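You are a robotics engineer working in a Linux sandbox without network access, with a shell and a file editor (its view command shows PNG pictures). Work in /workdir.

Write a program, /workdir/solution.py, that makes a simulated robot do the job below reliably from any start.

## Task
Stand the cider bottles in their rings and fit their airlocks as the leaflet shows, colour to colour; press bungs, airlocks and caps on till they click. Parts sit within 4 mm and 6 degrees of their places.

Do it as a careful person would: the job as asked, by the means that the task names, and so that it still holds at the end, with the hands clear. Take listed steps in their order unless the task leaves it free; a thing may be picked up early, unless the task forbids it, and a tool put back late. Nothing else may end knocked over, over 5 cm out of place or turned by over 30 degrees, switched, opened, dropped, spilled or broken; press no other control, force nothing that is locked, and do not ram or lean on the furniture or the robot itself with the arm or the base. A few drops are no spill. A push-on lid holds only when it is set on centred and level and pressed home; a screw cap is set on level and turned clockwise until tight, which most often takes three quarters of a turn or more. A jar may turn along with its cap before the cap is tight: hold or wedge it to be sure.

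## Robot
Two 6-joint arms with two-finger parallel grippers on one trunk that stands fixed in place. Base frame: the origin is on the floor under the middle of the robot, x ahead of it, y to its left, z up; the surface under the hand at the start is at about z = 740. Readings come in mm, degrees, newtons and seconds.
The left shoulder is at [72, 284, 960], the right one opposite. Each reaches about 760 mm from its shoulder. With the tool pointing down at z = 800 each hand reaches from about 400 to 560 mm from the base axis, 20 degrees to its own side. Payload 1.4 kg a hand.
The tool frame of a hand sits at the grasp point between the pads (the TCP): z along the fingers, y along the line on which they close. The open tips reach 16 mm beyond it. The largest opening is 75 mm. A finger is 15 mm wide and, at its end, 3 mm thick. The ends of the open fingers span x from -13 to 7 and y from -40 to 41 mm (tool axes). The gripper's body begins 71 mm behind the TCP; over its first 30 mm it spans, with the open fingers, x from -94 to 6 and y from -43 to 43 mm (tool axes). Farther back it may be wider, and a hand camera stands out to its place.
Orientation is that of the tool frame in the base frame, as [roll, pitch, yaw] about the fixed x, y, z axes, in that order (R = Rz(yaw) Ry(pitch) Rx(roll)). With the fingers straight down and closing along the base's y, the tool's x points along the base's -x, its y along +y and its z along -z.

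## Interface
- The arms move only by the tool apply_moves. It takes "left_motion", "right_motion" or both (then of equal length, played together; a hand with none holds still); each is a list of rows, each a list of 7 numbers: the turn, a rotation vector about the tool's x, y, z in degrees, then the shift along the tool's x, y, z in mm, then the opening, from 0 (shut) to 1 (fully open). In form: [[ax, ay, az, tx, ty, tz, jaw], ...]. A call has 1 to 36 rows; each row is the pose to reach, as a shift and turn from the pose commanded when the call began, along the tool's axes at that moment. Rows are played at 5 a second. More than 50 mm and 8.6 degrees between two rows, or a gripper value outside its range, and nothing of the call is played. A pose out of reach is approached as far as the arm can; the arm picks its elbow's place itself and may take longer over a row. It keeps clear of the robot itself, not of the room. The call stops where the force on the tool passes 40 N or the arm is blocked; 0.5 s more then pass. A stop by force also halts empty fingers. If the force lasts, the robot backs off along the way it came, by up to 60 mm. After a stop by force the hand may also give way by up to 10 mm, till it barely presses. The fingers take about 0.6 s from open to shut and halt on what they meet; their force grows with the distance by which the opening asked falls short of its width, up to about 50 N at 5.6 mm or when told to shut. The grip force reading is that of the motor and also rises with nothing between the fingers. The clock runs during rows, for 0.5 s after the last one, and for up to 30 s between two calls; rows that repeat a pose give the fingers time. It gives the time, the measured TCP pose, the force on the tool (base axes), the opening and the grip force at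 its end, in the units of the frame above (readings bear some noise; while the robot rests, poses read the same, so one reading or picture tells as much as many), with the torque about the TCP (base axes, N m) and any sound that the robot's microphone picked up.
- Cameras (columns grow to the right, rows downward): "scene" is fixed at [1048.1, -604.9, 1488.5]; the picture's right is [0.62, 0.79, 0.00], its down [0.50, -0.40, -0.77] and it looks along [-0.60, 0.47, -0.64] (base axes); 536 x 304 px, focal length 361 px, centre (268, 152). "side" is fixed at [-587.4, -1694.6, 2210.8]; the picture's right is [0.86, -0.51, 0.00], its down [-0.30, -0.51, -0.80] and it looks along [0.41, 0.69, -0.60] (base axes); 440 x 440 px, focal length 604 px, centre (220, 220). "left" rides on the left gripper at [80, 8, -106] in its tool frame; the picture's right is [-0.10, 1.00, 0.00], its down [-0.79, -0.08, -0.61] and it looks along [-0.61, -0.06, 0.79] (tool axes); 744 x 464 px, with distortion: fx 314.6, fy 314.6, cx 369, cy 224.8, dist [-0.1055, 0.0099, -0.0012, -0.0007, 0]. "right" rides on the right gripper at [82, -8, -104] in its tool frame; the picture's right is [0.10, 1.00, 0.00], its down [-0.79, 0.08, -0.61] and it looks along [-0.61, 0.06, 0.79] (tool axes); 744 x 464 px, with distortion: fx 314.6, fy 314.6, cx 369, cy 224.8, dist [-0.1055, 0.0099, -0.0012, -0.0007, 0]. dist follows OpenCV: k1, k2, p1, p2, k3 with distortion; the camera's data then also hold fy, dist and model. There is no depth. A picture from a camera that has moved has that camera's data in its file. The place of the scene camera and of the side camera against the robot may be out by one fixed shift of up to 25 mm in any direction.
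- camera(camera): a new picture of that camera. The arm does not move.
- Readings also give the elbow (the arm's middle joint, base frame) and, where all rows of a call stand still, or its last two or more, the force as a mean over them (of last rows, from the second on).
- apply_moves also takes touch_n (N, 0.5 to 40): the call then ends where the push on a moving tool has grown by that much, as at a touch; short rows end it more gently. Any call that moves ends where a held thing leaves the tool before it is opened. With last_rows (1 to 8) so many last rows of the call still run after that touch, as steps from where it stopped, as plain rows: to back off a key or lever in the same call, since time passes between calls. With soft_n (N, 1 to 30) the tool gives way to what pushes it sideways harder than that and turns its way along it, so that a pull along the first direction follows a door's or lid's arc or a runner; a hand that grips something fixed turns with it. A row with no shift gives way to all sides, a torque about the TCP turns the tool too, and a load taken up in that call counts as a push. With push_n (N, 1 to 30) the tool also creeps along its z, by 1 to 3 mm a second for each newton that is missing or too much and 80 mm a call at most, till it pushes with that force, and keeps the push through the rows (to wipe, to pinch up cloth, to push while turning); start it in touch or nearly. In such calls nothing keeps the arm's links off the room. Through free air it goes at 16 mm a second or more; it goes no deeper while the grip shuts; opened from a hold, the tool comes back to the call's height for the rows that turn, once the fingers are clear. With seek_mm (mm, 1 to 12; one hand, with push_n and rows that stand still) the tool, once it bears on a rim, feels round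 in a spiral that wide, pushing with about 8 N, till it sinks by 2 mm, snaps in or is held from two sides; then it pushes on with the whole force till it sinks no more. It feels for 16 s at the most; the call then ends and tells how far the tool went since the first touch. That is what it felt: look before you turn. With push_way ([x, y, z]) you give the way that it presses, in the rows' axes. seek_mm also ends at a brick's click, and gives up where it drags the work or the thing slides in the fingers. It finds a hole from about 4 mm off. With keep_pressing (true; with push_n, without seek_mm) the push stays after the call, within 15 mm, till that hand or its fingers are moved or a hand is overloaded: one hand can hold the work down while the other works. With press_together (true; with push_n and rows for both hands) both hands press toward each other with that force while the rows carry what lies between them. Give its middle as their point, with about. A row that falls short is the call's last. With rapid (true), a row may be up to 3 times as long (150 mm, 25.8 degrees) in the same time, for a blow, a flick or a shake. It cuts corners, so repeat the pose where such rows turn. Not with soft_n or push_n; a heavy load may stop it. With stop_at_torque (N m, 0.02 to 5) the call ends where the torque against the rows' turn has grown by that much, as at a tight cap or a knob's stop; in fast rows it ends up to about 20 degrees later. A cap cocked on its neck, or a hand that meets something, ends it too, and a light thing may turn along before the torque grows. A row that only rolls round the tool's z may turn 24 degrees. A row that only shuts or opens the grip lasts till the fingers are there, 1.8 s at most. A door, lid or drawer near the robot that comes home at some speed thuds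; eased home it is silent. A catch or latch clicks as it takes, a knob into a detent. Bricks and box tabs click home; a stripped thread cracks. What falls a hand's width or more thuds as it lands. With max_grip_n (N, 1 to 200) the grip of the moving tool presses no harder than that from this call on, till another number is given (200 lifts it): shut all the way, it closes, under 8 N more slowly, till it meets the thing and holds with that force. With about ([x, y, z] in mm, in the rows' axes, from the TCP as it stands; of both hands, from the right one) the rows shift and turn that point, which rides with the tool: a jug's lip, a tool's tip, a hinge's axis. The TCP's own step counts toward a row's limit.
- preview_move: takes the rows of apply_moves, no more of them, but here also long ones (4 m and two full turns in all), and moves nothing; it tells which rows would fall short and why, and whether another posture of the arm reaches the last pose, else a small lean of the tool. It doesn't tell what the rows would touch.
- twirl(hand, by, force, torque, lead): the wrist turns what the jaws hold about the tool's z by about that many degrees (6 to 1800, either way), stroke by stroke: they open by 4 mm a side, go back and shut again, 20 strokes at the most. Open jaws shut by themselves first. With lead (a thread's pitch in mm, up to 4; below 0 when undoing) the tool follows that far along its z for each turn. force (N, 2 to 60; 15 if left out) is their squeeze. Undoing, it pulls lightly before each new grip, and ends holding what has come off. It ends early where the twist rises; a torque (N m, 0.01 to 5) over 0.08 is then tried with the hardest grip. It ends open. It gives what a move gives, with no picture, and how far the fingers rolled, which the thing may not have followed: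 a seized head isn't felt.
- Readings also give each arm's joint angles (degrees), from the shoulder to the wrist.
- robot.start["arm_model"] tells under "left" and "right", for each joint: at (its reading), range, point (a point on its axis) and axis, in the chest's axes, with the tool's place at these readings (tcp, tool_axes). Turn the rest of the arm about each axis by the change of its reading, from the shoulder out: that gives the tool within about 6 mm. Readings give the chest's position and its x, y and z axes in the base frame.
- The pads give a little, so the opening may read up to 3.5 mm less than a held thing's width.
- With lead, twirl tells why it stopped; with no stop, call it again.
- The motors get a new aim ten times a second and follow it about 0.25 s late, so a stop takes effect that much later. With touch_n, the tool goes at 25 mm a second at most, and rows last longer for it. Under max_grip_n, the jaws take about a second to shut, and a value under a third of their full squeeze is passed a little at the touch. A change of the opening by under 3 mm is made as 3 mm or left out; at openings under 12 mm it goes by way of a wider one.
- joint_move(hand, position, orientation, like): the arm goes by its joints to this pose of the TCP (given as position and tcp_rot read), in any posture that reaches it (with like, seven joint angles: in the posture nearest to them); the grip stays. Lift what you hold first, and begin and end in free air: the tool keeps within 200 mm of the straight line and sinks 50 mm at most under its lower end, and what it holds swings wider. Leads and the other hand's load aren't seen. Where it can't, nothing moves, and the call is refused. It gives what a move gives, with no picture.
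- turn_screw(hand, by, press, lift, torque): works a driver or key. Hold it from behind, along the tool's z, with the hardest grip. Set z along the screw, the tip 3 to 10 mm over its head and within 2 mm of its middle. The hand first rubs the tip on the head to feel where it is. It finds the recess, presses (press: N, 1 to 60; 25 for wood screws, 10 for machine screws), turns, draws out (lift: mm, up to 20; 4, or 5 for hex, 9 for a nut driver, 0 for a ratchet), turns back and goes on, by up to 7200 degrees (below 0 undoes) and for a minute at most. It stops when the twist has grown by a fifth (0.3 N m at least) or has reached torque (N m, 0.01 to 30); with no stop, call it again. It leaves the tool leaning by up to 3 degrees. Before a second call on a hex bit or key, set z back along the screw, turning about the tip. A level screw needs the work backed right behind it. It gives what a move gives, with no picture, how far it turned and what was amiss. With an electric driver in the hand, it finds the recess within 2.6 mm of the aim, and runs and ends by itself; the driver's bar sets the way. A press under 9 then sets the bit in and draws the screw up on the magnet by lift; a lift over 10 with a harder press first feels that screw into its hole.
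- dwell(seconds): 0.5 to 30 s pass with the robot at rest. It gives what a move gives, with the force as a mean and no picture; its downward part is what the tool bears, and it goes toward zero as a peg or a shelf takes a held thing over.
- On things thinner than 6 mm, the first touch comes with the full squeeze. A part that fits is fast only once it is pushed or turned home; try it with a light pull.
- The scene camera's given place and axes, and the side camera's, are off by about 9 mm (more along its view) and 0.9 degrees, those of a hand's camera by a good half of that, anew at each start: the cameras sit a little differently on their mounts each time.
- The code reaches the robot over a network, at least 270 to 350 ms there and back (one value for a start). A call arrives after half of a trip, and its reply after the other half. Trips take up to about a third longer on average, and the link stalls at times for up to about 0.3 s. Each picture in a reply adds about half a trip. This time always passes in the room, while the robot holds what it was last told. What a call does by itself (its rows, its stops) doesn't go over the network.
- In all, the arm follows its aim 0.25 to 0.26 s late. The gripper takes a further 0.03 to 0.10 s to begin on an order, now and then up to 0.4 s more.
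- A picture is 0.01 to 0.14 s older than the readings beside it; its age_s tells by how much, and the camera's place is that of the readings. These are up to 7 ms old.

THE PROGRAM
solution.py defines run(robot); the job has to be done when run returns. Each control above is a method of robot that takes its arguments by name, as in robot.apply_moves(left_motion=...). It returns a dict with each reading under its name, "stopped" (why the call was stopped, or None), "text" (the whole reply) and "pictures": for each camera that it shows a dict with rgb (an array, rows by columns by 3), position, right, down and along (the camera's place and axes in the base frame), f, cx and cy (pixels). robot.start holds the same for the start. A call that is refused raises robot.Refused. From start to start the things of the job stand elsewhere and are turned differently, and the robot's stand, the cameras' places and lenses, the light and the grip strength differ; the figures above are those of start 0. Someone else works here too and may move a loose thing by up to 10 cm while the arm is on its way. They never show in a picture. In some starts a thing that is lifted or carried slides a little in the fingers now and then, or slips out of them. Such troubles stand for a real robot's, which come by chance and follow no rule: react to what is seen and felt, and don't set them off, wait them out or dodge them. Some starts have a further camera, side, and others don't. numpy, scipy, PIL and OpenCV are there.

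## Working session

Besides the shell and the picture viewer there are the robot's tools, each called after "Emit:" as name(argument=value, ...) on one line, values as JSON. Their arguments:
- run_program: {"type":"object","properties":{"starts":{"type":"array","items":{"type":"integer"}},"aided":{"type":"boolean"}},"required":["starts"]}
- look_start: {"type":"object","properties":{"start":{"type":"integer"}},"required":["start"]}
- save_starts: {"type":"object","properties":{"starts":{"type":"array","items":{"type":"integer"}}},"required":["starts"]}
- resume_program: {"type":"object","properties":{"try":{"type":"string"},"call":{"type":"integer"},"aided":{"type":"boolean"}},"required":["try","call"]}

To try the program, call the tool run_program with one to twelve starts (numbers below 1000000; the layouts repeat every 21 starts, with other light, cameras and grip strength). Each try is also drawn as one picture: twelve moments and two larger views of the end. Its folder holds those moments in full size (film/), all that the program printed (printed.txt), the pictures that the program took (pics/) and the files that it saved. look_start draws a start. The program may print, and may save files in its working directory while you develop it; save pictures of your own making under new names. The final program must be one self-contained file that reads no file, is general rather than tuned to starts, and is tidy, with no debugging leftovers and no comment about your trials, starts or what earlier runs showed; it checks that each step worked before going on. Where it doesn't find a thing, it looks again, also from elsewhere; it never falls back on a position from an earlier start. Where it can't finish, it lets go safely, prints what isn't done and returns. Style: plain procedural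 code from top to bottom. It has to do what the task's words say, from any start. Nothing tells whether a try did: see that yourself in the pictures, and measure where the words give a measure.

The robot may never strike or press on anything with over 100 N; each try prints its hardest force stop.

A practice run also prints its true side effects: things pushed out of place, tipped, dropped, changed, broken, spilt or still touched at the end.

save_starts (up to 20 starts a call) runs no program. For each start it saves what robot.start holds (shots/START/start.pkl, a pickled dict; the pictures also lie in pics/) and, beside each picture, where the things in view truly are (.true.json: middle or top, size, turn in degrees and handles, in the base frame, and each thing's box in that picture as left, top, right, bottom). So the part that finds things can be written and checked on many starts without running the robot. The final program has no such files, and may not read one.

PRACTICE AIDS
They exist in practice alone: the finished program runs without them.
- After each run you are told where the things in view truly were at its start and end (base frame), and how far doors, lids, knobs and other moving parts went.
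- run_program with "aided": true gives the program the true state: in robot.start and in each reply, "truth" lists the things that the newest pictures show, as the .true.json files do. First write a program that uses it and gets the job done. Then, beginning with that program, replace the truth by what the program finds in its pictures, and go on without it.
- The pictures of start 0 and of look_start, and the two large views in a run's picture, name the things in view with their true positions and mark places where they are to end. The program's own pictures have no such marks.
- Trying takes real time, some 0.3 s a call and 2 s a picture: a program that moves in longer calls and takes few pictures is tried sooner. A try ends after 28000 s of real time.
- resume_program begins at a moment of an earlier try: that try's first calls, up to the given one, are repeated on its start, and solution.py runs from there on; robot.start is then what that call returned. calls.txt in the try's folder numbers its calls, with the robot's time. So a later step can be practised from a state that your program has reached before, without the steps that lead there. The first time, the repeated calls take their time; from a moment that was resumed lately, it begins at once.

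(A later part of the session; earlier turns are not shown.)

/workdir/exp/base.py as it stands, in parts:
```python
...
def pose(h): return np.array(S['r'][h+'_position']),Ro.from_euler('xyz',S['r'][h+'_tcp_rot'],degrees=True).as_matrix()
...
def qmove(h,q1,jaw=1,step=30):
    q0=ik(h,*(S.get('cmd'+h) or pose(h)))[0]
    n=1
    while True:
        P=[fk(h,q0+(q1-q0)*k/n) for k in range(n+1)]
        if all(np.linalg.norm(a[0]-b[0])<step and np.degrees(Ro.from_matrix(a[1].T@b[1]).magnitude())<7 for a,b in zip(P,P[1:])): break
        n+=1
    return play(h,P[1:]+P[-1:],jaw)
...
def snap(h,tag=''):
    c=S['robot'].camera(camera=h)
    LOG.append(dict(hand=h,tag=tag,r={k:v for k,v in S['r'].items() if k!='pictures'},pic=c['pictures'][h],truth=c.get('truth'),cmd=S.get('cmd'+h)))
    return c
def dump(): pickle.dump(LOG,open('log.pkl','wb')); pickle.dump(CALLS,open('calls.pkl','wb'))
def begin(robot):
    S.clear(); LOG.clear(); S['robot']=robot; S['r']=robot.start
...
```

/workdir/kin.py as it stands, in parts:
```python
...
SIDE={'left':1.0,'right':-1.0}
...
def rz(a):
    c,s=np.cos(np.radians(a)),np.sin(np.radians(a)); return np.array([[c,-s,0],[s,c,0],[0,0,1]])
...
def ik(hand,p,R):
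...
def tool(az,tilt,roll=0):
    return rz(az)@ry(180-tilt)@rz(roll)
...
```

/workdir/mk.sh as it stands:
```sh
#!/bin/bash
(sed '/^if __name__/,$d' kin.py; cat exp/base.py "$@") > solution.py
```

Emit:
run_program(starts=[21], aided=true)

```text
start 21: the program ran to its end; ended at 381 s after 290 calls; force stops 0; side effects: none; picture: runs/014_start21/film.png
truly, at the start (base frame, mm): red trial bottle middle [316.0, 210.0, 812.0], turned -42.0 degrees; airlock float middle [316.0, -224.0, 762.0], turned 169.0 degrees; green trial bottle middle [641.0, -34.0, 812.0], turned 47.0 degrees; airlock float middle [488.0, -501.0, 762.0], turned 174.0 degrees; blue trial bottle middle [628.0, 107.0, 812.0], turned 46.0 degrees; airlock float middle [739.0, -301.0, 762.0], turned -62.0 degrees; red bung middle [262.0, -297.0, 753.0], turned -41.0 degrees; red airlock middle [524.0, -539.0, 757.0], turned 75.0 degrees; red airlock cap middle [336.0, -394.0, 747.0], turned -163.0 degrees; green bung middle [321.0, -492.0, 753.0], turned -78.0 degrees; green airlock middle [522.0, -249.0, 757.0], turned -110.0 degrees; green airlock cap middle [495.0, -595.0, 747.0], turned 54.0 degrees; blue bung middle [532.0, -426.0, 753.0], turned -126.0 degrees; blue airlock middle [599.0, -146.0, 757.0], turned -10.0 degrees; blue airlock cap middle [463.0, -331.0, 747.0], turned 29.0 degrees; airlock rack middle [610.0, -350.0, 755.0], turned -90.0 degrees
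truly, at the end (base frame, mm): red trial bottle middle [316.0, 210.0, 812.0], turned -42.0 degrees; airlock float middle [316.0, -224.0, 762.0], turned 169.0 degrees; green trial bottle middle [641.0, -34.0, 812.0], turned 47.0 degrees; airlock float middle [488.0, -501.0, 762.0], turned 174.0 degrees; blue trial bottle middle [628.0, 107.0, 812.0], turned 46.0 degrees; airlock float middle [739.0, -301.0, 762.0], turned -62.0 degrees; red bung middle [262.0, -297.0, 753.0], turned -41.0 degrees; red airlock middle [524.0, -539.0, 757.0], turned 75.0 degrees; red airlock cap middle [336.0, -394.0, 747.0], turned -163.0 degrees; green bung middle [321.0, -492.0, 753.0], turned -78.0 degrees; green airlock middle [522.0, -249.0, 757.0], turned -110.0 degrees; green airlock cap middle [495.0, -595.0, 747.0], turned 54.0 degrees; blue bung middle [532.0, -426.0, 753.0], turned -126.0 degrees; blue airlock middle [599.0, -146.0, 757.0], turned -10.0 degrees; blue airlock cap middle [463.0, -331.0, 747.0], turned 29.0 degrees; airlock rack middle [610.0, -350.0, 755.0], turned -90.0 degrees
30 0 [ 0.5  -0.    0.87] 9.1 cam 61.2 tip -7.7 9.1 5
46 0 [0.72 0.   0.7 ] 6.0 cam 22.7 tip -9.4 17.1 6
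52 0 [0.79 0.   0.61] 4.9 cam 6.0 tip -9.6 19.0 10
58 0 [ 0.84 -0.    0.54] 11.7 cam 1.1 tip -1.9 26.2 12
66 0 [ 0.91 -0.    0.41] 34.0 cam 5.0 tip 22.0 25.8 11
76 0 [ 0.97 -0.    0.24] 60.6 cam 8.8 tip 50.9 27.9 10
86 0 [ 1.   -0.    0.06] 87.2 cam 14.2 tip 80.1 4.6 8
60 20 [ 0.8  -0.32  0.51] 12.2 cam 4.5 tip -0.7 22.4 11
60 40 [ 0.67 -0.56  0.49] 5.5 cam 8.3 tip -6.3 6.3 9
60 60 [ 0.43 -0.76  0.49] 5.4 cam 29.0 tip -5.0 1.2 4
60 -20 [0.8  0.32 0.5 ] 14.2 cam 0.6 tip 1.3 27.0 12
60 -40 [0.65 0.57 0.5 ] 5.4 cam 2.1 tip -6.5 8.4 11
60 -60 [0.43 0.77 0.47] 1.8 cam 11.0 tip -8.3 5.9 8
55 90 [-0.01 -0.83  0.56] 2.7 cam 68.9 tip -6.1 4.7 5
70 90 [ 0.01 -0.95  0.32] 8.0 cam 49.2 tip 2.7 3.4 6
80 90 [ 0.01 -0.99  0.16] 21.3 cam 44.9 tip 18.8 3.5 6
55 -90 [-0.    0.83  0.56] 1.3 cam 53.9 tip -7.6 3.7 5
70 -90 [-0.01  0.95  0.32] 9.1 cam 36.2 tip 4.0 5.3 6
80 -90 [0.   0.99 0.16] 22.4 cam 31.7 tip 19.9 2.9 5
55 115 [-0.35 -0.75  0.56] 14.6 cam 107.5 tip 7.8 6.6 7
70 115 [-0.39 -0.86  0.31] 40.5 cam 111.9 tip 37.9 4.4 7
80 115 [-0.41 -0.9   0.14] 55.7 cam 111.0 tip 55.9 3.4 6
-25 0 [-0.44  0.    0.9 ] 11.5 cam 141.7 tip -0.3 4.1 4
-38 0 [-0.62 -0.    0.78] 10.9 cam 143.7 tip 2.1 9.5 4
-48 0 [-0.75 -0.    0.66] 29.9 cam 159.8 tip 23.9 9.3 3
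-58 0 [-0.86 -0.01  0.52] 47.2 cam 170.6 tip 44.1 5.5 3
```

```bash
cd /workdir && cat > exp/e11.py <<'E'
def run(robot):
    begin(robot)
    def at(h,yaw,R,z,t,b=0,ro=0):
        s=SIDE[h]; a=s*yaw; return ik(h,np.array([60,300*s,z])+rz(a)@[R,0,0],tool(a+s*b,t,s*ro))[0]
    for h in sorted(SIDE,key=lambda h:pose(h)[0][1]*SIDE[h]):
        snap(h); qmove(h,at(h,20,250,1140,45))
    for h in SIDE:
        for v in ((48,330,1200,62),(10,350,1220,62),(-35,400,1200,62),(-38,570,1130,75),(-12,570,1130,75),(18,550,1130,75),(0,450,1100,45,-25,40),(-20,430,1100,55,25,-40)):
            qmove(h,at(h,*v)); snap(h)
        qmove(h,at(h,20,250,1140,45)); snap(h)
    dump()
E
./mk.sh exp/e11.py; python3 - <<'E'
import sys; sys.path.insert(0,'/workdir')
from kin import *
np.set_printoptions(precision=0,suppress=True)
def at(h,yaw,R,z,t,b=0,ro=0):
    s=SIDE[h]; a=s*yaw; return ik(h,np.array([60,300*s,z])+rz(a)@[R,0,0],tool(a+s*b,t,s*ro))
for v in ((20,250,1140,45),(48,330,1200,62),(10,350,1220,62),(-35,400,1200,62),(-38,570,1130,75),(-12,570,1130,75),(18,550,1130,75),(0,450,1100,45,-25,40),(-20,430,1100,55,25,-40)): print(at('left',*v))
E
```

```text
(array([-20., -26.,  95.,  66.,  90.,  -0.]), np.float64(124.44827720522932))
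(array([-48., -20.,  89.,  49.,  90.,  -0.]), np.float64(107.04682579782042))
(array([-10., -13.,  79.,  52.,  90.,  -0.]), np.float64(81.90719939585375))
(array([35., -6., 79., 45., 90.,  0.]), np.float64(81.58280461701332))
(array([38., 17., 81.,  6., 90.,  0.]), np.float64(87.42760276254745))
(array([12., 17., 81.,  6., 90.,  0.]), np.float64(87.42760276254745))
(array([-18.,  13.,  87.,   5.,  90.,   0.]), np.float64(102.58672914418344))
(array([ -2.,  10.,  77.,  52.,  71., -60.]), np.float64(75.61172289877322))
(array([ 24.,  -3.,  96.,  35., 114.,  58.]), np.float64(127.56502902867481))
```

Emit:
run_program(starts=[105,106,107,108,109,110,111,112,113,114,115], aided=true)

```text
start 105: the program ran to its end; ended at 73 s after 40 calls; force stops 0; side effects: none; picture: runs/015_start105/film.png
truly, at the start (base frame, mm): red trial bottle middle [316.0, 210.0, 812.0], turned -42.0 degrees; airlock float middle [316.0, -224.0, 762.0], turned 169.0 degrees; green trial bottle middle [641.0, -34.0, 812.0], turned 47.0 degrees; airlock float middle [488.0, -501.0, 762.0], turned 174.0 degrees; blue trial bottle middle [628.0, 107.0, 812.0], turned 46.0 degrees; airlock float middle [739.0, -301.0, 762.0], turned -62.0 degrees; red bung middle [262.0, -297.0, 753.0], turned -41.0 degrees; red airlock middle [524.0, -539.0, 757.0], turned 75.0 degrees; red airlock cap middle [336.0, -394.0, 747.0], turned -163.0 degrees; green bung middle [321.0, -492.0, 753.0], turned -78.0 degrees; green airlock middle [522.0, -249.0, 757.0], turned -110.0 degrees; green airlock cap middle [495.0, -595.0, 747.0], turned 54.0 degrees; blue bung middle [532.0, -426.0, 753.0], turned -126.0 degrees; blue airlock middle [599.0, -146.0, 757.0], turned -10.0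 degrees; blue airlock cap middle [463.0, -331.0, 747.0], turned 29.0 degrees; airlock rack middle [610.0, -350.0, 755.0], turned -90.0 degrees
truly, at the end (base frame, mm): red trial bottle middle [316.0, 210.0, 812.0], turned -42.0 degrees; airlock float middle [316.0, -224.0, 762.0], turned 169.0 degrees; green trial bottle middle [641.0, -34.0, 812.0], turned 47.0 degrees; airlock float middle [488.0, -501.0, 762.0], turned 174.0 degrees; blue trial bottle middle [628.0, 107.0, 812.0], turned 46.0 degrees; airlock float middle [739.0, -301.0, 762.0], turned -62.0 degrees; red bung middle [262.0, -297.0, 753.0], turned -41.0 degrees; red airlock middle [524.0, -539.0, 757.0], turned 75.0 degrees; red airlock cap middle [336.0, -394.0, 747.0], turned -163.0 degrees; green bung middle [321.0, -492.0, 753.0], turned -78.0 degrees; green airlock middle [522.0, -249.0, 757.0], turned -110.0 degrees; green airlock cap middle [495.0, -595.0, 747.0], turned 54.0 degrees; blue bung middle [532.0, -426.0, 753.0], turned -126.0 degrees; blue airlock middle [599.0, -146.0, 757.0], turned -10.0 degrees; blue airlock cap middle [463.0, -331.0, 747.0], turned 29.0 degrees

start 106: the program ran to its end; ended at 72 s after 40 calls; force stops 0; side effects: none; picture: runs/015_start106/film.png
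truly, at the start (base frame, mm): red trial bottle middle [383.0, 270.0, 812.0], turned 114.0 degrees; airlock float middle [385.0, 109.0, 762.0], turned 156.0 degrees; green trial bottle middle [633.0, 67.0, 812.0], turned -15.0 degrees; airlock float middle [437.0, -283.0, 762.0], turned 41.0 degrees; blue trial bottle middle [666.0, 365.0, 812.0], turned 40.0 degrees; airlock float middle [503.0, -267.0, 762.0], turned 58.0 degrees; red bung middle [576.0, -28.0, 753.0], turned -114.0 degrees; red airlock middle [452.0, -200.0, 757.0], turned -46.0 degrees; red airlock cap middle [372.0, -11.0, 747.0], turned -5.0 degrees; green bung middle [728.0, -132.0, 753.0], turned -27.0 degrees; green airlock middle [400.0, -365.0, 757.0], turned 130.0 degrees; green airlock cap middle [285.0, -328.0, 747.0], turned 9.0 degrees; blue bung middle [694.0, -278.0, 753.0], turned -174.0 degrees; blue airlock middle [339.0, -335.0, 757.0], turned -46.0 degrees; blue airlock cap middle [672.0, -54.0, 747.0], turned 130.0 degrees
truly, at the end (base frame, mm): red trial bottle middle [383.0, 270.0, 812.0], turned 114.0 degrees; airlock float middle [385.0, 109.0, 762.0], turned 156.0 degrees; green trial bottle middle [633.0, 67.0, 812.0], turned -15.0 degrees; airlock float middle [437.0, -283.0, 762.0], turned 41.0 degrees; blue trial bottle middle [666.0, 365.0, 812.0], turned 40.0 degrees; airlock float middle [503.0, -267.0, 762.0], turned 58.0 degrees; red bung middle [576.0, -28.0, 753.0], turned -114.0 degrees; red airlock middle [452.0, -200.0, 757.0], turned -46.0 degrees; red airlock cap middle [372.0, -11.0, 747.0], turned -5.0 degrees; green bung middle [728.0, -132.0, 753.0], turned -27.0 degrees; green airlock middle [400.0, -365.0, 757.0], turned 130.0 degrees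; green airlock cap middle [285.0, -328.0, 747.0], turned 9.0 degrees; blue bung middle [694.0, -278.0, 753.0], turned -174.0 degrees; blue airlock middle [339.0, -335.0, 757.0], turned -46.0 degrees; blue airlock cap middle [672.0, -54.0, 747.0], turned 130.0 degrees

start 107: the program ran to its end; ended at 72 s after 40 calls; force stops 0; side effects: none; picture: runs/015_start107/film.png
truly, at the start (base frame, mm): red trial bottle middle [652.0, 566.0, 812.0], turned 3.0 degrees; airlock float middle [710.0, 194.0, 762.0], turned 17.0 degrees; green trial bottle middle [315.0, 297.0, 812.0], turned -94.0 degrees; airlock float middle [415.0, 122.0, 762.0], turned -8.0 degrees; blue trial bottle middle [375.0, 572.0, 812.0], turned -60.0 degrees; airlock float middle [585.0, 269.0, 762.0], turned -3.0 degrees; red bung middle [609.0, -137.0, 753.0], turned -59.0 degrees; red airlock middle [635.0, 155.0, 757.0], turned -158.0 degrees; red airlock cap middle [327.0, 11.0, 747.0], turned 59.0 degrees; green bung middle [443.0, -168.0, 753.0], turned -64.0 degrees; green airlock middle [638.0, -220.0, 757.0], turned -63.0 degrees; green airlock cap middle [320.0, 140.0, 747.0], turned -121.0 degrees; blue bung middle [489.0, -104.0, 753.0], turned 65.0 degrees; blue airlock middle [409.0, 203.0, 757.0], turned -126.0 degrees; blue airlock cap middle [645.0, 331.0, 747.0], turned 136.0 degrees
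truly, at the end (base frame, mm): red trial bottle middle [652.0, 566.0, 812.0], turned 3.0 degrees; airlock float middle [710.0, 194.0, 762.0], turned 17.0 degrees; green trial bottle middle [315.0, 297.0, 812.0], turned -94.0 degrees; airlock float middle [415.0, 122.0, 762.0], turned -8.0 degrees; blue trial bottle middle [375.0, 572.0, 812.0], turned -60.0 degrees; airlock float middle [585.0, 269.0, 762.0], turned -3.0 degrees; red bung middle [609.0, -137.0, 753.0], turned -59.0 degrees; red airlock middle [635.0, 155.0, 757.0], turned -158.0 degrees; red airlock cap middle [327.0, 11.0, 747.0], turned 59.0 degrees; green bung middle [443.0, -168.0, 753.0], turned -64.0 degrees; green airlock middle [638.0, -220.0, 757.0], turned -63.0 degrees; green airlock cap middle [320.0, 140.0, 747.0], turned -121.0 degrees; blue bung middle [489.0, -104.0, 753.0], turned 65.0 degrees; blue airlock middle [409.0, 203.0, 757.0], turned -126.0 degrees; blue airlock cap middle [645.0, 331.0, 747.0], turned 136.0 degrees

start 108: the program ran to its end; ended at 71 s after 40 calls; force stops 0; side effects: none; picture: runs/015_start108/film.png
truly, at the start (base frame, mm): red trial bottle middle [318.0, 293.0, 812.0], turned 141.0 degrees; airlock float middle [376.0, -337.0, 762.0], turned -30.0 degrees; green trial bottle middle [598.0, 430.0, 812.0], turned -20.0 degrees; airlock float middle [379.0, 189.0, 762.0], turned -4.0 degrees; blue trial bottle middle [440.0, 383.0, 812.0], turned 132.0 degrees; airlock float middle [368.0, -383.0, 762.0], turned 164.0 degrees; red bung middle [713.0, -319.0, 753.0], turned -15.0 degrees; red airlock middle [475.0, -441.0, 757.0], turned -128.0 degrees; red airlock cap middle [547.0, -342.0, 747.0], turned -136.0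 degrees; green bung middle [625.0, -393.0, 753.0], turned 76.0 degrees; green airlock middle [637.0, 56.0, 757.0], turned 70.0 degrees; green airlock cap middle [314.0, -169.0, 747.0], turned -105.0 degrees; blue bung middle [369.0, -33.0, 753.0], turned -147.0 degrees; blue airlock middle [707.0, -170.0, 757.0], turned -88.0 degrees; blue airlock cap middle [666.0, -63.0, 747.0], turned -104.0 degrees; airlock rack middle [610.0, -200.0, 755.0], turned -90.0 degrees
truly, at the end (base frame, mm): red trial bottle middle [318.0, 293.0, 812.0], turned 141.0 degrees; airlock float middle [376.0, -337.0, 762.0], turned -30.0 degrees; green trial bottle middle [598.0, 430.0, 812.0], turned -20.0 degrees; airlock float middle [379.0, 189.0, 762.0], turned -4.0 degrees; blue trial bottle middle [440.0, 383.0, 812.0], turned 132.0 degrees; airlock float middle [368.0, -383.0, 762.0], turned 164.0 degrees; red bung middle [713.0, -319.0, 753.0], turned -15.0 degrees; red airlock middle [475.0, -441.0, 757.0], turned -128.0 degrees; red airlock cap middle [547.0, -342.0, 747.0], turned -136.0 degrees; green bung middle [625.0, -393.0, 753.0], turned 76.0 degrees; green airlock middle [637.0, 56.0, 757.0], turned 70.0 degrees; green airlock cap middle [314.0, -169.0, 747.0], turned -105.0 degrees; blue bung middle [369.0, -33.0, 753.0], turned -147.0 degrees; blue airlock middle [707.0, -170.0, 757.0], turned -88.0 degrees; blue airlock cap middle [666.0, -63.0, 747.0], turned -104.0 degrees

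start 109: the program ran to its end; ended at 76 s after 40 calls; force stops 0; side effects: none; picture: runs/015_start109/film.png
truly, at the start (base frame, mm): red trial bottle middle [329.0, 678.0, 812.0], turned 75.0 degrees; airlock float middle [726.0, 338.0, 762.0], turned -26.0 degrees; green trial bottle middle [-4.0, 742.0, 812.0], turned 27.0 degrees; airlock float middle [488.0, 293.0, 762.0], turned 170.0 degrees; blue trial bottle middle [74.0, 649.0, 812.0], turned -171.0 degrees; airlock float middle [388.0, 488.0, 762.0], turned -143.0 degrees; red bung middle [565.0, 44.0, 753.0], turned 175.0 degrees; red airlock middle [415.0, 274.0, 757.0], turned -98.0 degrees; red airlock cap middle [762.0, 189.0, 747.0], turned 41.0 degrees; green bung middle [542.0, 524.0, 753.0], turned 126.0 degrees; green airlock middle [520.0, 426.0, 757.0], turned 73.0 degrees; green airlock cap middle [508.0, 204.0, 747.0], turned 159.0 degrees; blue bung middle [418.0, 106.0, 753.0], turned -105.0 degrees; blue airlock middle [488.0, 600.0, 758.0], turned 126.0 degrees; blue airlock cap middle [484.0, 545.0, 747.0], turned 132.0 degrees
truly, at the end (base frame, mm): red trial bottle middle [329.0, 678.0, 812.0], turned 75.0 degrees; airlock float middle [726.0, 338.0, 762.0], turned -26.0 degrees; green trial bottle middle [-4.0, 742.0, 812.0], turned 27.0 degrees; airlock float middle [488.0, 293.0, 762.0], turned 170.0 degrees; blue trial bottle middle [74.0, 649.0, 812.0], turned -171.0 degrees; airlock float middle [388.0, 488.0, 762.0], turned -143.0 degrees; red bung middle [565.0, 44.0, 753.0], turned 175.0 degrees; red airlock middle [415.0, 274.0, 757.0], turned -98.0 degrees; red airlock cap middle [762.0, 189.0, 747.0], turned 41.0 degrees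; green bung middle [542.0, 524.0, 753.0], turned 126.0 degrees; green airlock middle [520.0, 426.0, 757.0], turned 73.0 degrees; green airlock cap middle [508.0, 204.0, 747.0], turned 159.0 degrees; blue bung middle [418.0, 106.0, 753.0], turned -105.0 degrees; blue airlock middle [488.0, 600.0, 758.0], turned 126.0 degrees; blue airlock cap middle [484.0, 545.0, 747.0], turned 132.0 degrees

start 110: the program ran to its end; ended at 72 s after 40 calls; force stops 0; side effects: none; picture: runs/015_start110/film.png
truly, at the start (base frame, mm): red trial bottle middle [421.0, 658.0, 812.0], turned 15.0 degrees; airlock float middle [536.0, 342.0, 762.0], turned -152.0 degrees; green trial bottle middle [555.0, 433.0, 812.0], turned -175.0 degrees; airlock float middle [721.0, -133.0, 762.0], turned -161.0 degrees; blue trial bottle middle [439.0, 491.0, 812.0], turned 1.0 degrees; airlock float middle [300.0, 118.0, 762.0], turned 156.0 degrees; red bung middle [735.0, -84.0, 753.0], turned -80.0 degrees; red airlock middle [620.0, -95.0, 757.0], turned 9.0 degrees; red airlock cap middle [559.0, -305.0, 747.0], turned -27.0 degrees; green bung middle [500.0, -180.0, 753.0], turned 57.0 degrees; green airlock middle [531.0, 110.0, 757.0], turned -131.0 degrees; green airlock cap middle [413.0, -134.0, 747.0], turned 85.0 degrees; blue bung middle [324.0, -59.0, 753.0], turned -131.0 degrees; blue airlock middle [639.0, 232.0, 757.0], turned 22.0 degrees; blue airlock cap middle [271.0, -152.0, 747.0], turned 92.0 degrees
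truly, at the end (base frame, mm): red trial bottle middle [421.0, 658.0, 812.0], turned 15.0 degrees; airlock float middle [536.0, 342.0, 762.0], turned -152.0 degrees; green trial bottle middle [555.0, 433.0, 812.0], turned -175.0 degrees; airlock float middle [721.0, -133.0, 762.0], turned -161.0 degrees; blue trial bottle middle [439.0, 491.0, 812.0], turned 1.0 degrees; airlock float middle [300.0, 118.0, 762.0], turned 156.0 degrees; red bung middle [735.0, -84.0, 753.0], turned -80.0 degrees; red airlock middle [620.0, -95.0, 757.0], turned 9.0 degrees; red airlock cap middle [559.0, -305.0, 747.0], turned -27.0 degrees; green bung middle [500.0, -180.0, 753.0], turned 57.0 degrees; green airlock middle [531.0, 110.0, 757.0], turned -131.0 degrees; green airlock cap middle [413.0, -134.0, 747.0], turned 85.0 degrees; blue bung middle [324.0, -59.0, 753.0], turned -131.0 degrees; blue airlock middle [639.0, 232.0, 757.0], turned 22.0 degrees; blue airlock cap middle [271.0, -152.0, 747.0], turned 92.0 degrees

start 111: the program ran to its end; ended at 70 s after 40 calls; force stops 0; side effects: none; picture: runs/015_start111/film.png
truly, at the start (base frame, mm): red trial bottle middle [300.0, 390.0, 812.0], turned -46.0 degrees; airlock float middle [599.0, 64.0, 762.0], turned -158.0 degrees; green trial bottle middle [401.0, 257.0, 812.0], turned 152.0 degrees; airlock float middle [691.0, -13.0, 762.0], turned 84.0 degrees; blue trial bottle middle [698.0, 323.0, 812.0], turned 107.0 degrees; airlock float middle [610.0, -109.0, 762.0], turned 139.0 degrees; red bung middle [452.0, -256.0, 753.0], turned -89.0 degrees; red airlock middle [652.0, -178.0, 757.0], turned -95.0 degrees; red airlock cap middle [518.0, -227.0, 747.0], turned -147.0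 degrees; green bung middle [556.0, -467.0, 753.0], turned -137.0 degrees; green airlock middle [502.0, -369.0, 757.0], turned 85.0 degrees; green airlock cap middle [460.0, -497.0, 747.0], turned 53.0 degrees; blue bung middle [442.0, -347.0, 753.0], turned -4.0 degrees; blue airlock middle [689.0, -285.0, 757.0], turned -83.0 degrees; blue airlock cap middle [299.0, -242.0, 747.0], turned 108.0 degrees; airlock rack middle [598.0, -297.0, 755.0], turned -90.0 degrees
truly, at the end (base frame, mm): red trial bottle middle [300.0, 390.0, 812.0], turned -46.0 degrees; airlock float middle [599.0, 64.0, 762.0], turned -158.0 degrees; green trial bottle middle [401.0, 257.0, 812.0], turned 152.0 degrees; airlock float middle [691.0, -13.0, 762.0], turned 84.0 degrees; blue trial bottle middle [698.0, 323.0, 812.0], turned 107.0 degrees; airlock float middle [610.0, -109.0, 762.0], turned 139.0 degrees; red bung middle [452.0, -256.0, 753.0], turned -89.0 degrees; red airlock middle [652.0, -178.0, 757.0], turned -95.0 degrees; red airlock cap middle [518.0, -227.0, 747.0], turned -147.0 degrees; green bung middle [556.0, -467.0, 753.0], turned -137.0 degrees; green airlock middle [502.0, -369.0, 757.0], turned 85.0 degrees; green airlock cap middle [460.0, -497.0, 747.0], turned 53.0 degrees; blue bung middle [442.0, -347.0, 753.0], turned -4.0 degrees; blue airlock middle [689.0, -285.0, 757.0], turned -83.0 degrees; blue airlock cap middle [299.0, -242.0, 747.0], turned 108.0 degrees

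start 112: the program ran to its end; ended at 70 s after 40 calls; force stops 0; side effects: none; picture: runs/015_start112/film.png
truly, at the start (base frame, mm): red trial bottle middle [254.0, 376.0, 812.0], turned 31.0 degrees; airlock float middle [604.0, -92.0, 762.0], turned -86.0 degrees; green trial bottle middle [430.0, 594.0, 812.0], turned -20.0 degrees; airlock float middle [556.0, 168.0, 762.0], turned 19.0 degrees; blue trial bottle middle [586.0, 613.0, 812.0], turned -75.0 degrees; airlock float middle [474.0, 174.0, 762.0], turned 59.0 degrees; red bung middle [401.0, -42.0, 753.0], turned 84.0 degrees; red airlock middle [432.0, 13.0, 757.0], turned -82.0 degrees; red airlock cap middle [628.0, -162.0, 747.0], turned 27.0 degrees; green bung middle [543.0, -220.0, 753.0], turned 33.0 degrees; green airlock middle [612.0, -4.0, 757.0], turned -33.0 degrees; green airlock cap middle [341.0, 30.0, 747.0], turned -33.0 degrees; blue bung middle [688.0, -75.0, 753.0], turned 176.0 degrees; blue airlock middle [642.0, 153.0, 757.0], turned 104.0 degrees; blue airlock cap middle [580.0, 283.0, 747.0], turned 23.0 degrees; airlock rack middle [547.0, 46.0, 755.0], turned -86.0 degrees
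truly, at the end (base frame, mm): red trial bottle middle [254.0, 376.0, 812.0], turned 31.0 degrees; airlock float middle [604.0, -92.0, 762.0], turned -86.0 degrees; green trial bottle middle [430.0, 594.0, 812.0], turned -20.0 degrees; airlock float middle [556.0, 168.0, 762.0], turned 19.0 degrees; blue trial bottle middle [586.0, 613.0, 812.0], turned -75.0 degrees; airlock float middle [474.0, 174.0, 762.0], turned 59.0 degrees; red bung middle [401.0, -42.0, 753.0], turned 84.0 degrees; red airlock middle [432.0, 13.0, 757.0], turned -82.0 degrees; red airlock cap middle [628.0, -162.0, 747.0], turned 27.0 degrees; green bung middle [543.0, -220.0, 753.0], turned 33.0 degrees; green airlock middle [612.0, -4.0, 757.0], turned -33.0 degrees; green airlock cap middle [341.0, 30.0, 747.0], turned -33.0 degrees; blue bung middle [688.0, -75.0, 753.0], turned 176.0 degrees; blue airlock middle [642.0, 153.0, 757.0], turned 104.0 degrees; blue airlock cap middle [580.0, 283.0, 747.0], turned 23.0 degrees

start 113: the program ran to its end; ended at 73 s after 40 calls; force stops 0; side effects: none; picture: runs/015_start113/film.png
truly, at the start (base frame, mm): red trial bottle middle [348.0, 626.0, 812.0], turned 42.0 degrees; airlock float middle [365.0, -272.0, 762.0], turned -139.0 degrees; green trial bottle middle [353.0, 196.0, 812.0], turned 69.0 degrees; airlock float middle [689.0, 47.0, 762.0], turned -157.0 degrees; blue trial bottle middle [405.0, 333.0, 812.0], turned -5.0 degrees; airlock float middle [488.0, -81.0, 762.0], turned 90.0 degrees; red bung middle [570.0, -301.0, 753.0], turned 9.0 degrees; red airlock middle [659.0, 167.0, 757.0], turned 130.0 degrees; red airlock cap middle [385.0, -124.0, 747.0], turned -171.0 degrees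; green bung middle [670.0, -42.0, 753.0], turned 92.0 degrees; green airlock middle [685.0, -281.0, 757.0], turned -129.0 degrees; green airlock cap middle [413.0, -38.0, 747.0], turned 127.0 degrees; blue bung middle [703.0, -166.0, 753.0], turned -35.0 degrees; blue airlock middle [504.0, -159.0, 757.0], turned -33.0 degrees; blue airlock cap middle [637.0, -328.0, 747.0], turned 175.0 degrees; airlock rack middle [580.0, -92.0, 755.0], turned -104.0 degrees
truly, at the end (base frame, mm): red trial bottle middle [348.0, 626.0, 812.0], turned 42.0 degrees; airlock float middle [365.0, -272.0, 762.0], turned -139.0 degrees; green trial bottle middle [353.0, 196.0, 812.0], turned 69.0 degrees; airlock float middle [689.0, 47.0, 762.0], turned -157.0 degrees; blue trial bottle middle [405.0, 333.0, 812.0], turned -5.0 degrees; airlock float middle [488.0, -81.0, 762.0], turned 90.0 degrees; red bung middle [570.0, -301.0, 753.0], turned 9.0 degrees; red airlock middle [659.0, 167.0, 757.0], turned 130.0 degrees; red airlock cap middle [385.0, -124.0, 747.0], turned -171.0 degrees; green bung middle [670.0, -42.0, 753.0], turned 92.0 degrees; green airlock middle [685.0, -281.0, 757.0], turned -129.0 degrees; green airlock cap middle [413.0, -38.0, 747.0], turned 127.0 degrees; blue bung middle [703.0, -166.0, 753.0], turned -35.0 degrees; blue airlock middle [504.0, -159.0, 757.0], turned -33.0 degrees; blue airlock cap middle [637.0, -328.0, 747.0], turned 175.0 degrees

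start 114: the program ran to its end; ended at 70 s after 40 calls; force stops 0; side effects: none; picture: runs/015_start114/film.png
truly, at the start (base frame, mm): red trial bottle middle [308.0, 357.0, 812.0], turned 43.0 degrees; airlock float middle [593.0, 228.0, 762.0], turned -39.0 degrees; green trial bottle middle [421.0, 272.0, 812.0], turned -125.0 degrees; airlock float middle [595.0, -16.0, 762.0], turned 85.0 degrees; blue trial bottle middle [365.0, 156.0, 812.0], turned -176.0 degrees; airlock float middle [710.0, -34.0, 762.0], turned 113.0 degrees; red bung middle [542.0, -431.0, 753.0], turned -129.0 degrees; red airlock middle [469.0, -431.0, 757.0], turned -168.0 degrees; red airlock cap middle [434.0, -288.0, 747.0], turned 81.0 degrees; green bung middle [683.0, -269.0, 753.0], turned -126.0 degrees; green airlock middle [552.0, -303.0, 757.0], turned 151.0 degrees; green airlock cap middle [359.0, 38.0, 747.0], turned -154.0 degrees; blue bung middle [678.0, 39.0, 753.0], turned 162.0 degrees; blue airlock middle [426.0, -196.0, 757.0], turned -142.0 degrees; blue airlock cap middle [282.0, -67.0, 747.0], turned -26.0 degrees
truly, at the end (base frame, mm): red trial bottle middle [308.0, 357.0, 812.0], turned 43.0 degrees; airlock float middle [593.0, 228.0, 762.0], turned -39.0 degrees; green trial bottle middle [421.0, 272.0, 812.0], turned -125.0 degrees; airlock float middle [595.0, -16.0, 762.0], turned 85.0 degrees; blue trial bottle middle [365.0, 156.0, 812.0], turned -176.0 degrees; airlock float middle [710.0, -34.0, 762.0], turned 113.0 degrees; red bung middle [542.0, -431.0, 753.0], turned -129.0 degrees; red airlock middle [469.0, -431.0, 757.0], turned -168.0 degrees; red airlock cap middle [434.0, -288.0, 747.0],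 turned 81.0 degrees; green bung middle [683.0, -269.0, 753.0], turned -126.0 degrees; green airlock middle [552.0, -303.0, 757.0], turned 151.0 degrees; green airlock cap middle [359.0, 38.0, 747.0], turned -154.0 degrees; blue bung middle [678.0, 39.0, 753.0], turned 162.0 degrees; blue airlock middle [426.0, -196.0, 757.0], turned -142.0 degrees; blue airlock cap middle [282.0, -67.0, 747.0], turned -26.0 degrees

start 115: the program ran to its end; ended at 73 s after 40 calls; force stops 0; side effects: none; picture: runs/015_start115/film.png
truly, at the start (base frame, mm): red trial bottle middle [333.0, 676.0, 812.0], turned -108.0 degrees; airlock float middle [332.0, 320.0, 762.0], turned 8.0 degrees; green trial bottle middle [521.0, 682.0, 812.0], turned 90.0 degrees; airlock float middle [273.0, 175.0, 762.0], turned -177.0 degrees; blue trial bottle middle [623.0, 442.0, 812.0], turned 102.0 degrees; airlock float middle [583.0, 215.0, 762.0], turned -74.0 degrees; red bung middle [652.0, -16.0, 753.0], turned 48.0 degrees; red airlock middle [629.0, 103.0, 757.0], turned -27.0 degrees; red airlock cap middle [356.0, 122.0, 747.0], turned 38.0 degrees; green bung middle [629.0, 162.0, 753.0], turned -30.0 degrees; green airlock middle [557.0, 361.0, 757.0], turned -39.0 degrees; green airlock cap middle [249.0, -48.0, 747.0], turned 126.0 degrees; blue bung middle [366.0, -181.0, 753.0], turned -82.0 degrees; blue airlock middle [526.0, 173.0, 757.0], turned -76.0 degrees; blue airlock cap middle [474.0, -177.0, 747.0], turned 94.0 degrees; airlock rack middle [560.0, 50.0, 755.0], turned -90.0 degrees
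truly, at the end (base frame, mm): red trial bottle middle [333.0, 676.0, 812.0], turned -108.0 degrees; airlock float middle [332.0, 320.0, 762.0], turned 8.0 degrees; green trial bottle middle [521.0, 682.0, 812.0], turned 90.0 degrees; airlock float middle [273.0, 175.0, 762.0], turned -177.0 degrees; blue trial bottle middle [623.0, 442.0, 812.0], turned 102.0 degrees; airlock float middle [583.0, 215.0, 762.0], turned -74.0 degrees; red bung middle [652.0, -16.0, 753.0], turned 48.0 degrees; red airlock middle [629.0, 103.0, 757.0], turned -27.0 degrees; red airlock cap middle [356.0, 122.0, 747.0], turned 38.0 degrees; green bung middle [629.0, 162.0, 753.0], turned -30.0 degrees; green airlock middle [557.0, 361.0, 757.0], turned -39.0 degrees; green airlock cap middle [249.0, -48.0, 747.0], turned 126.0 degrees; blue bung middle [366.0, -181.0, 753.0], turned -82.0 degrees; blue airlock middle [526.0, 173.0, 757.0], turned -76.0 degrees; blue airlock cap middle [474.0, -177.0, 747.0], turned 94.0 degrees
```

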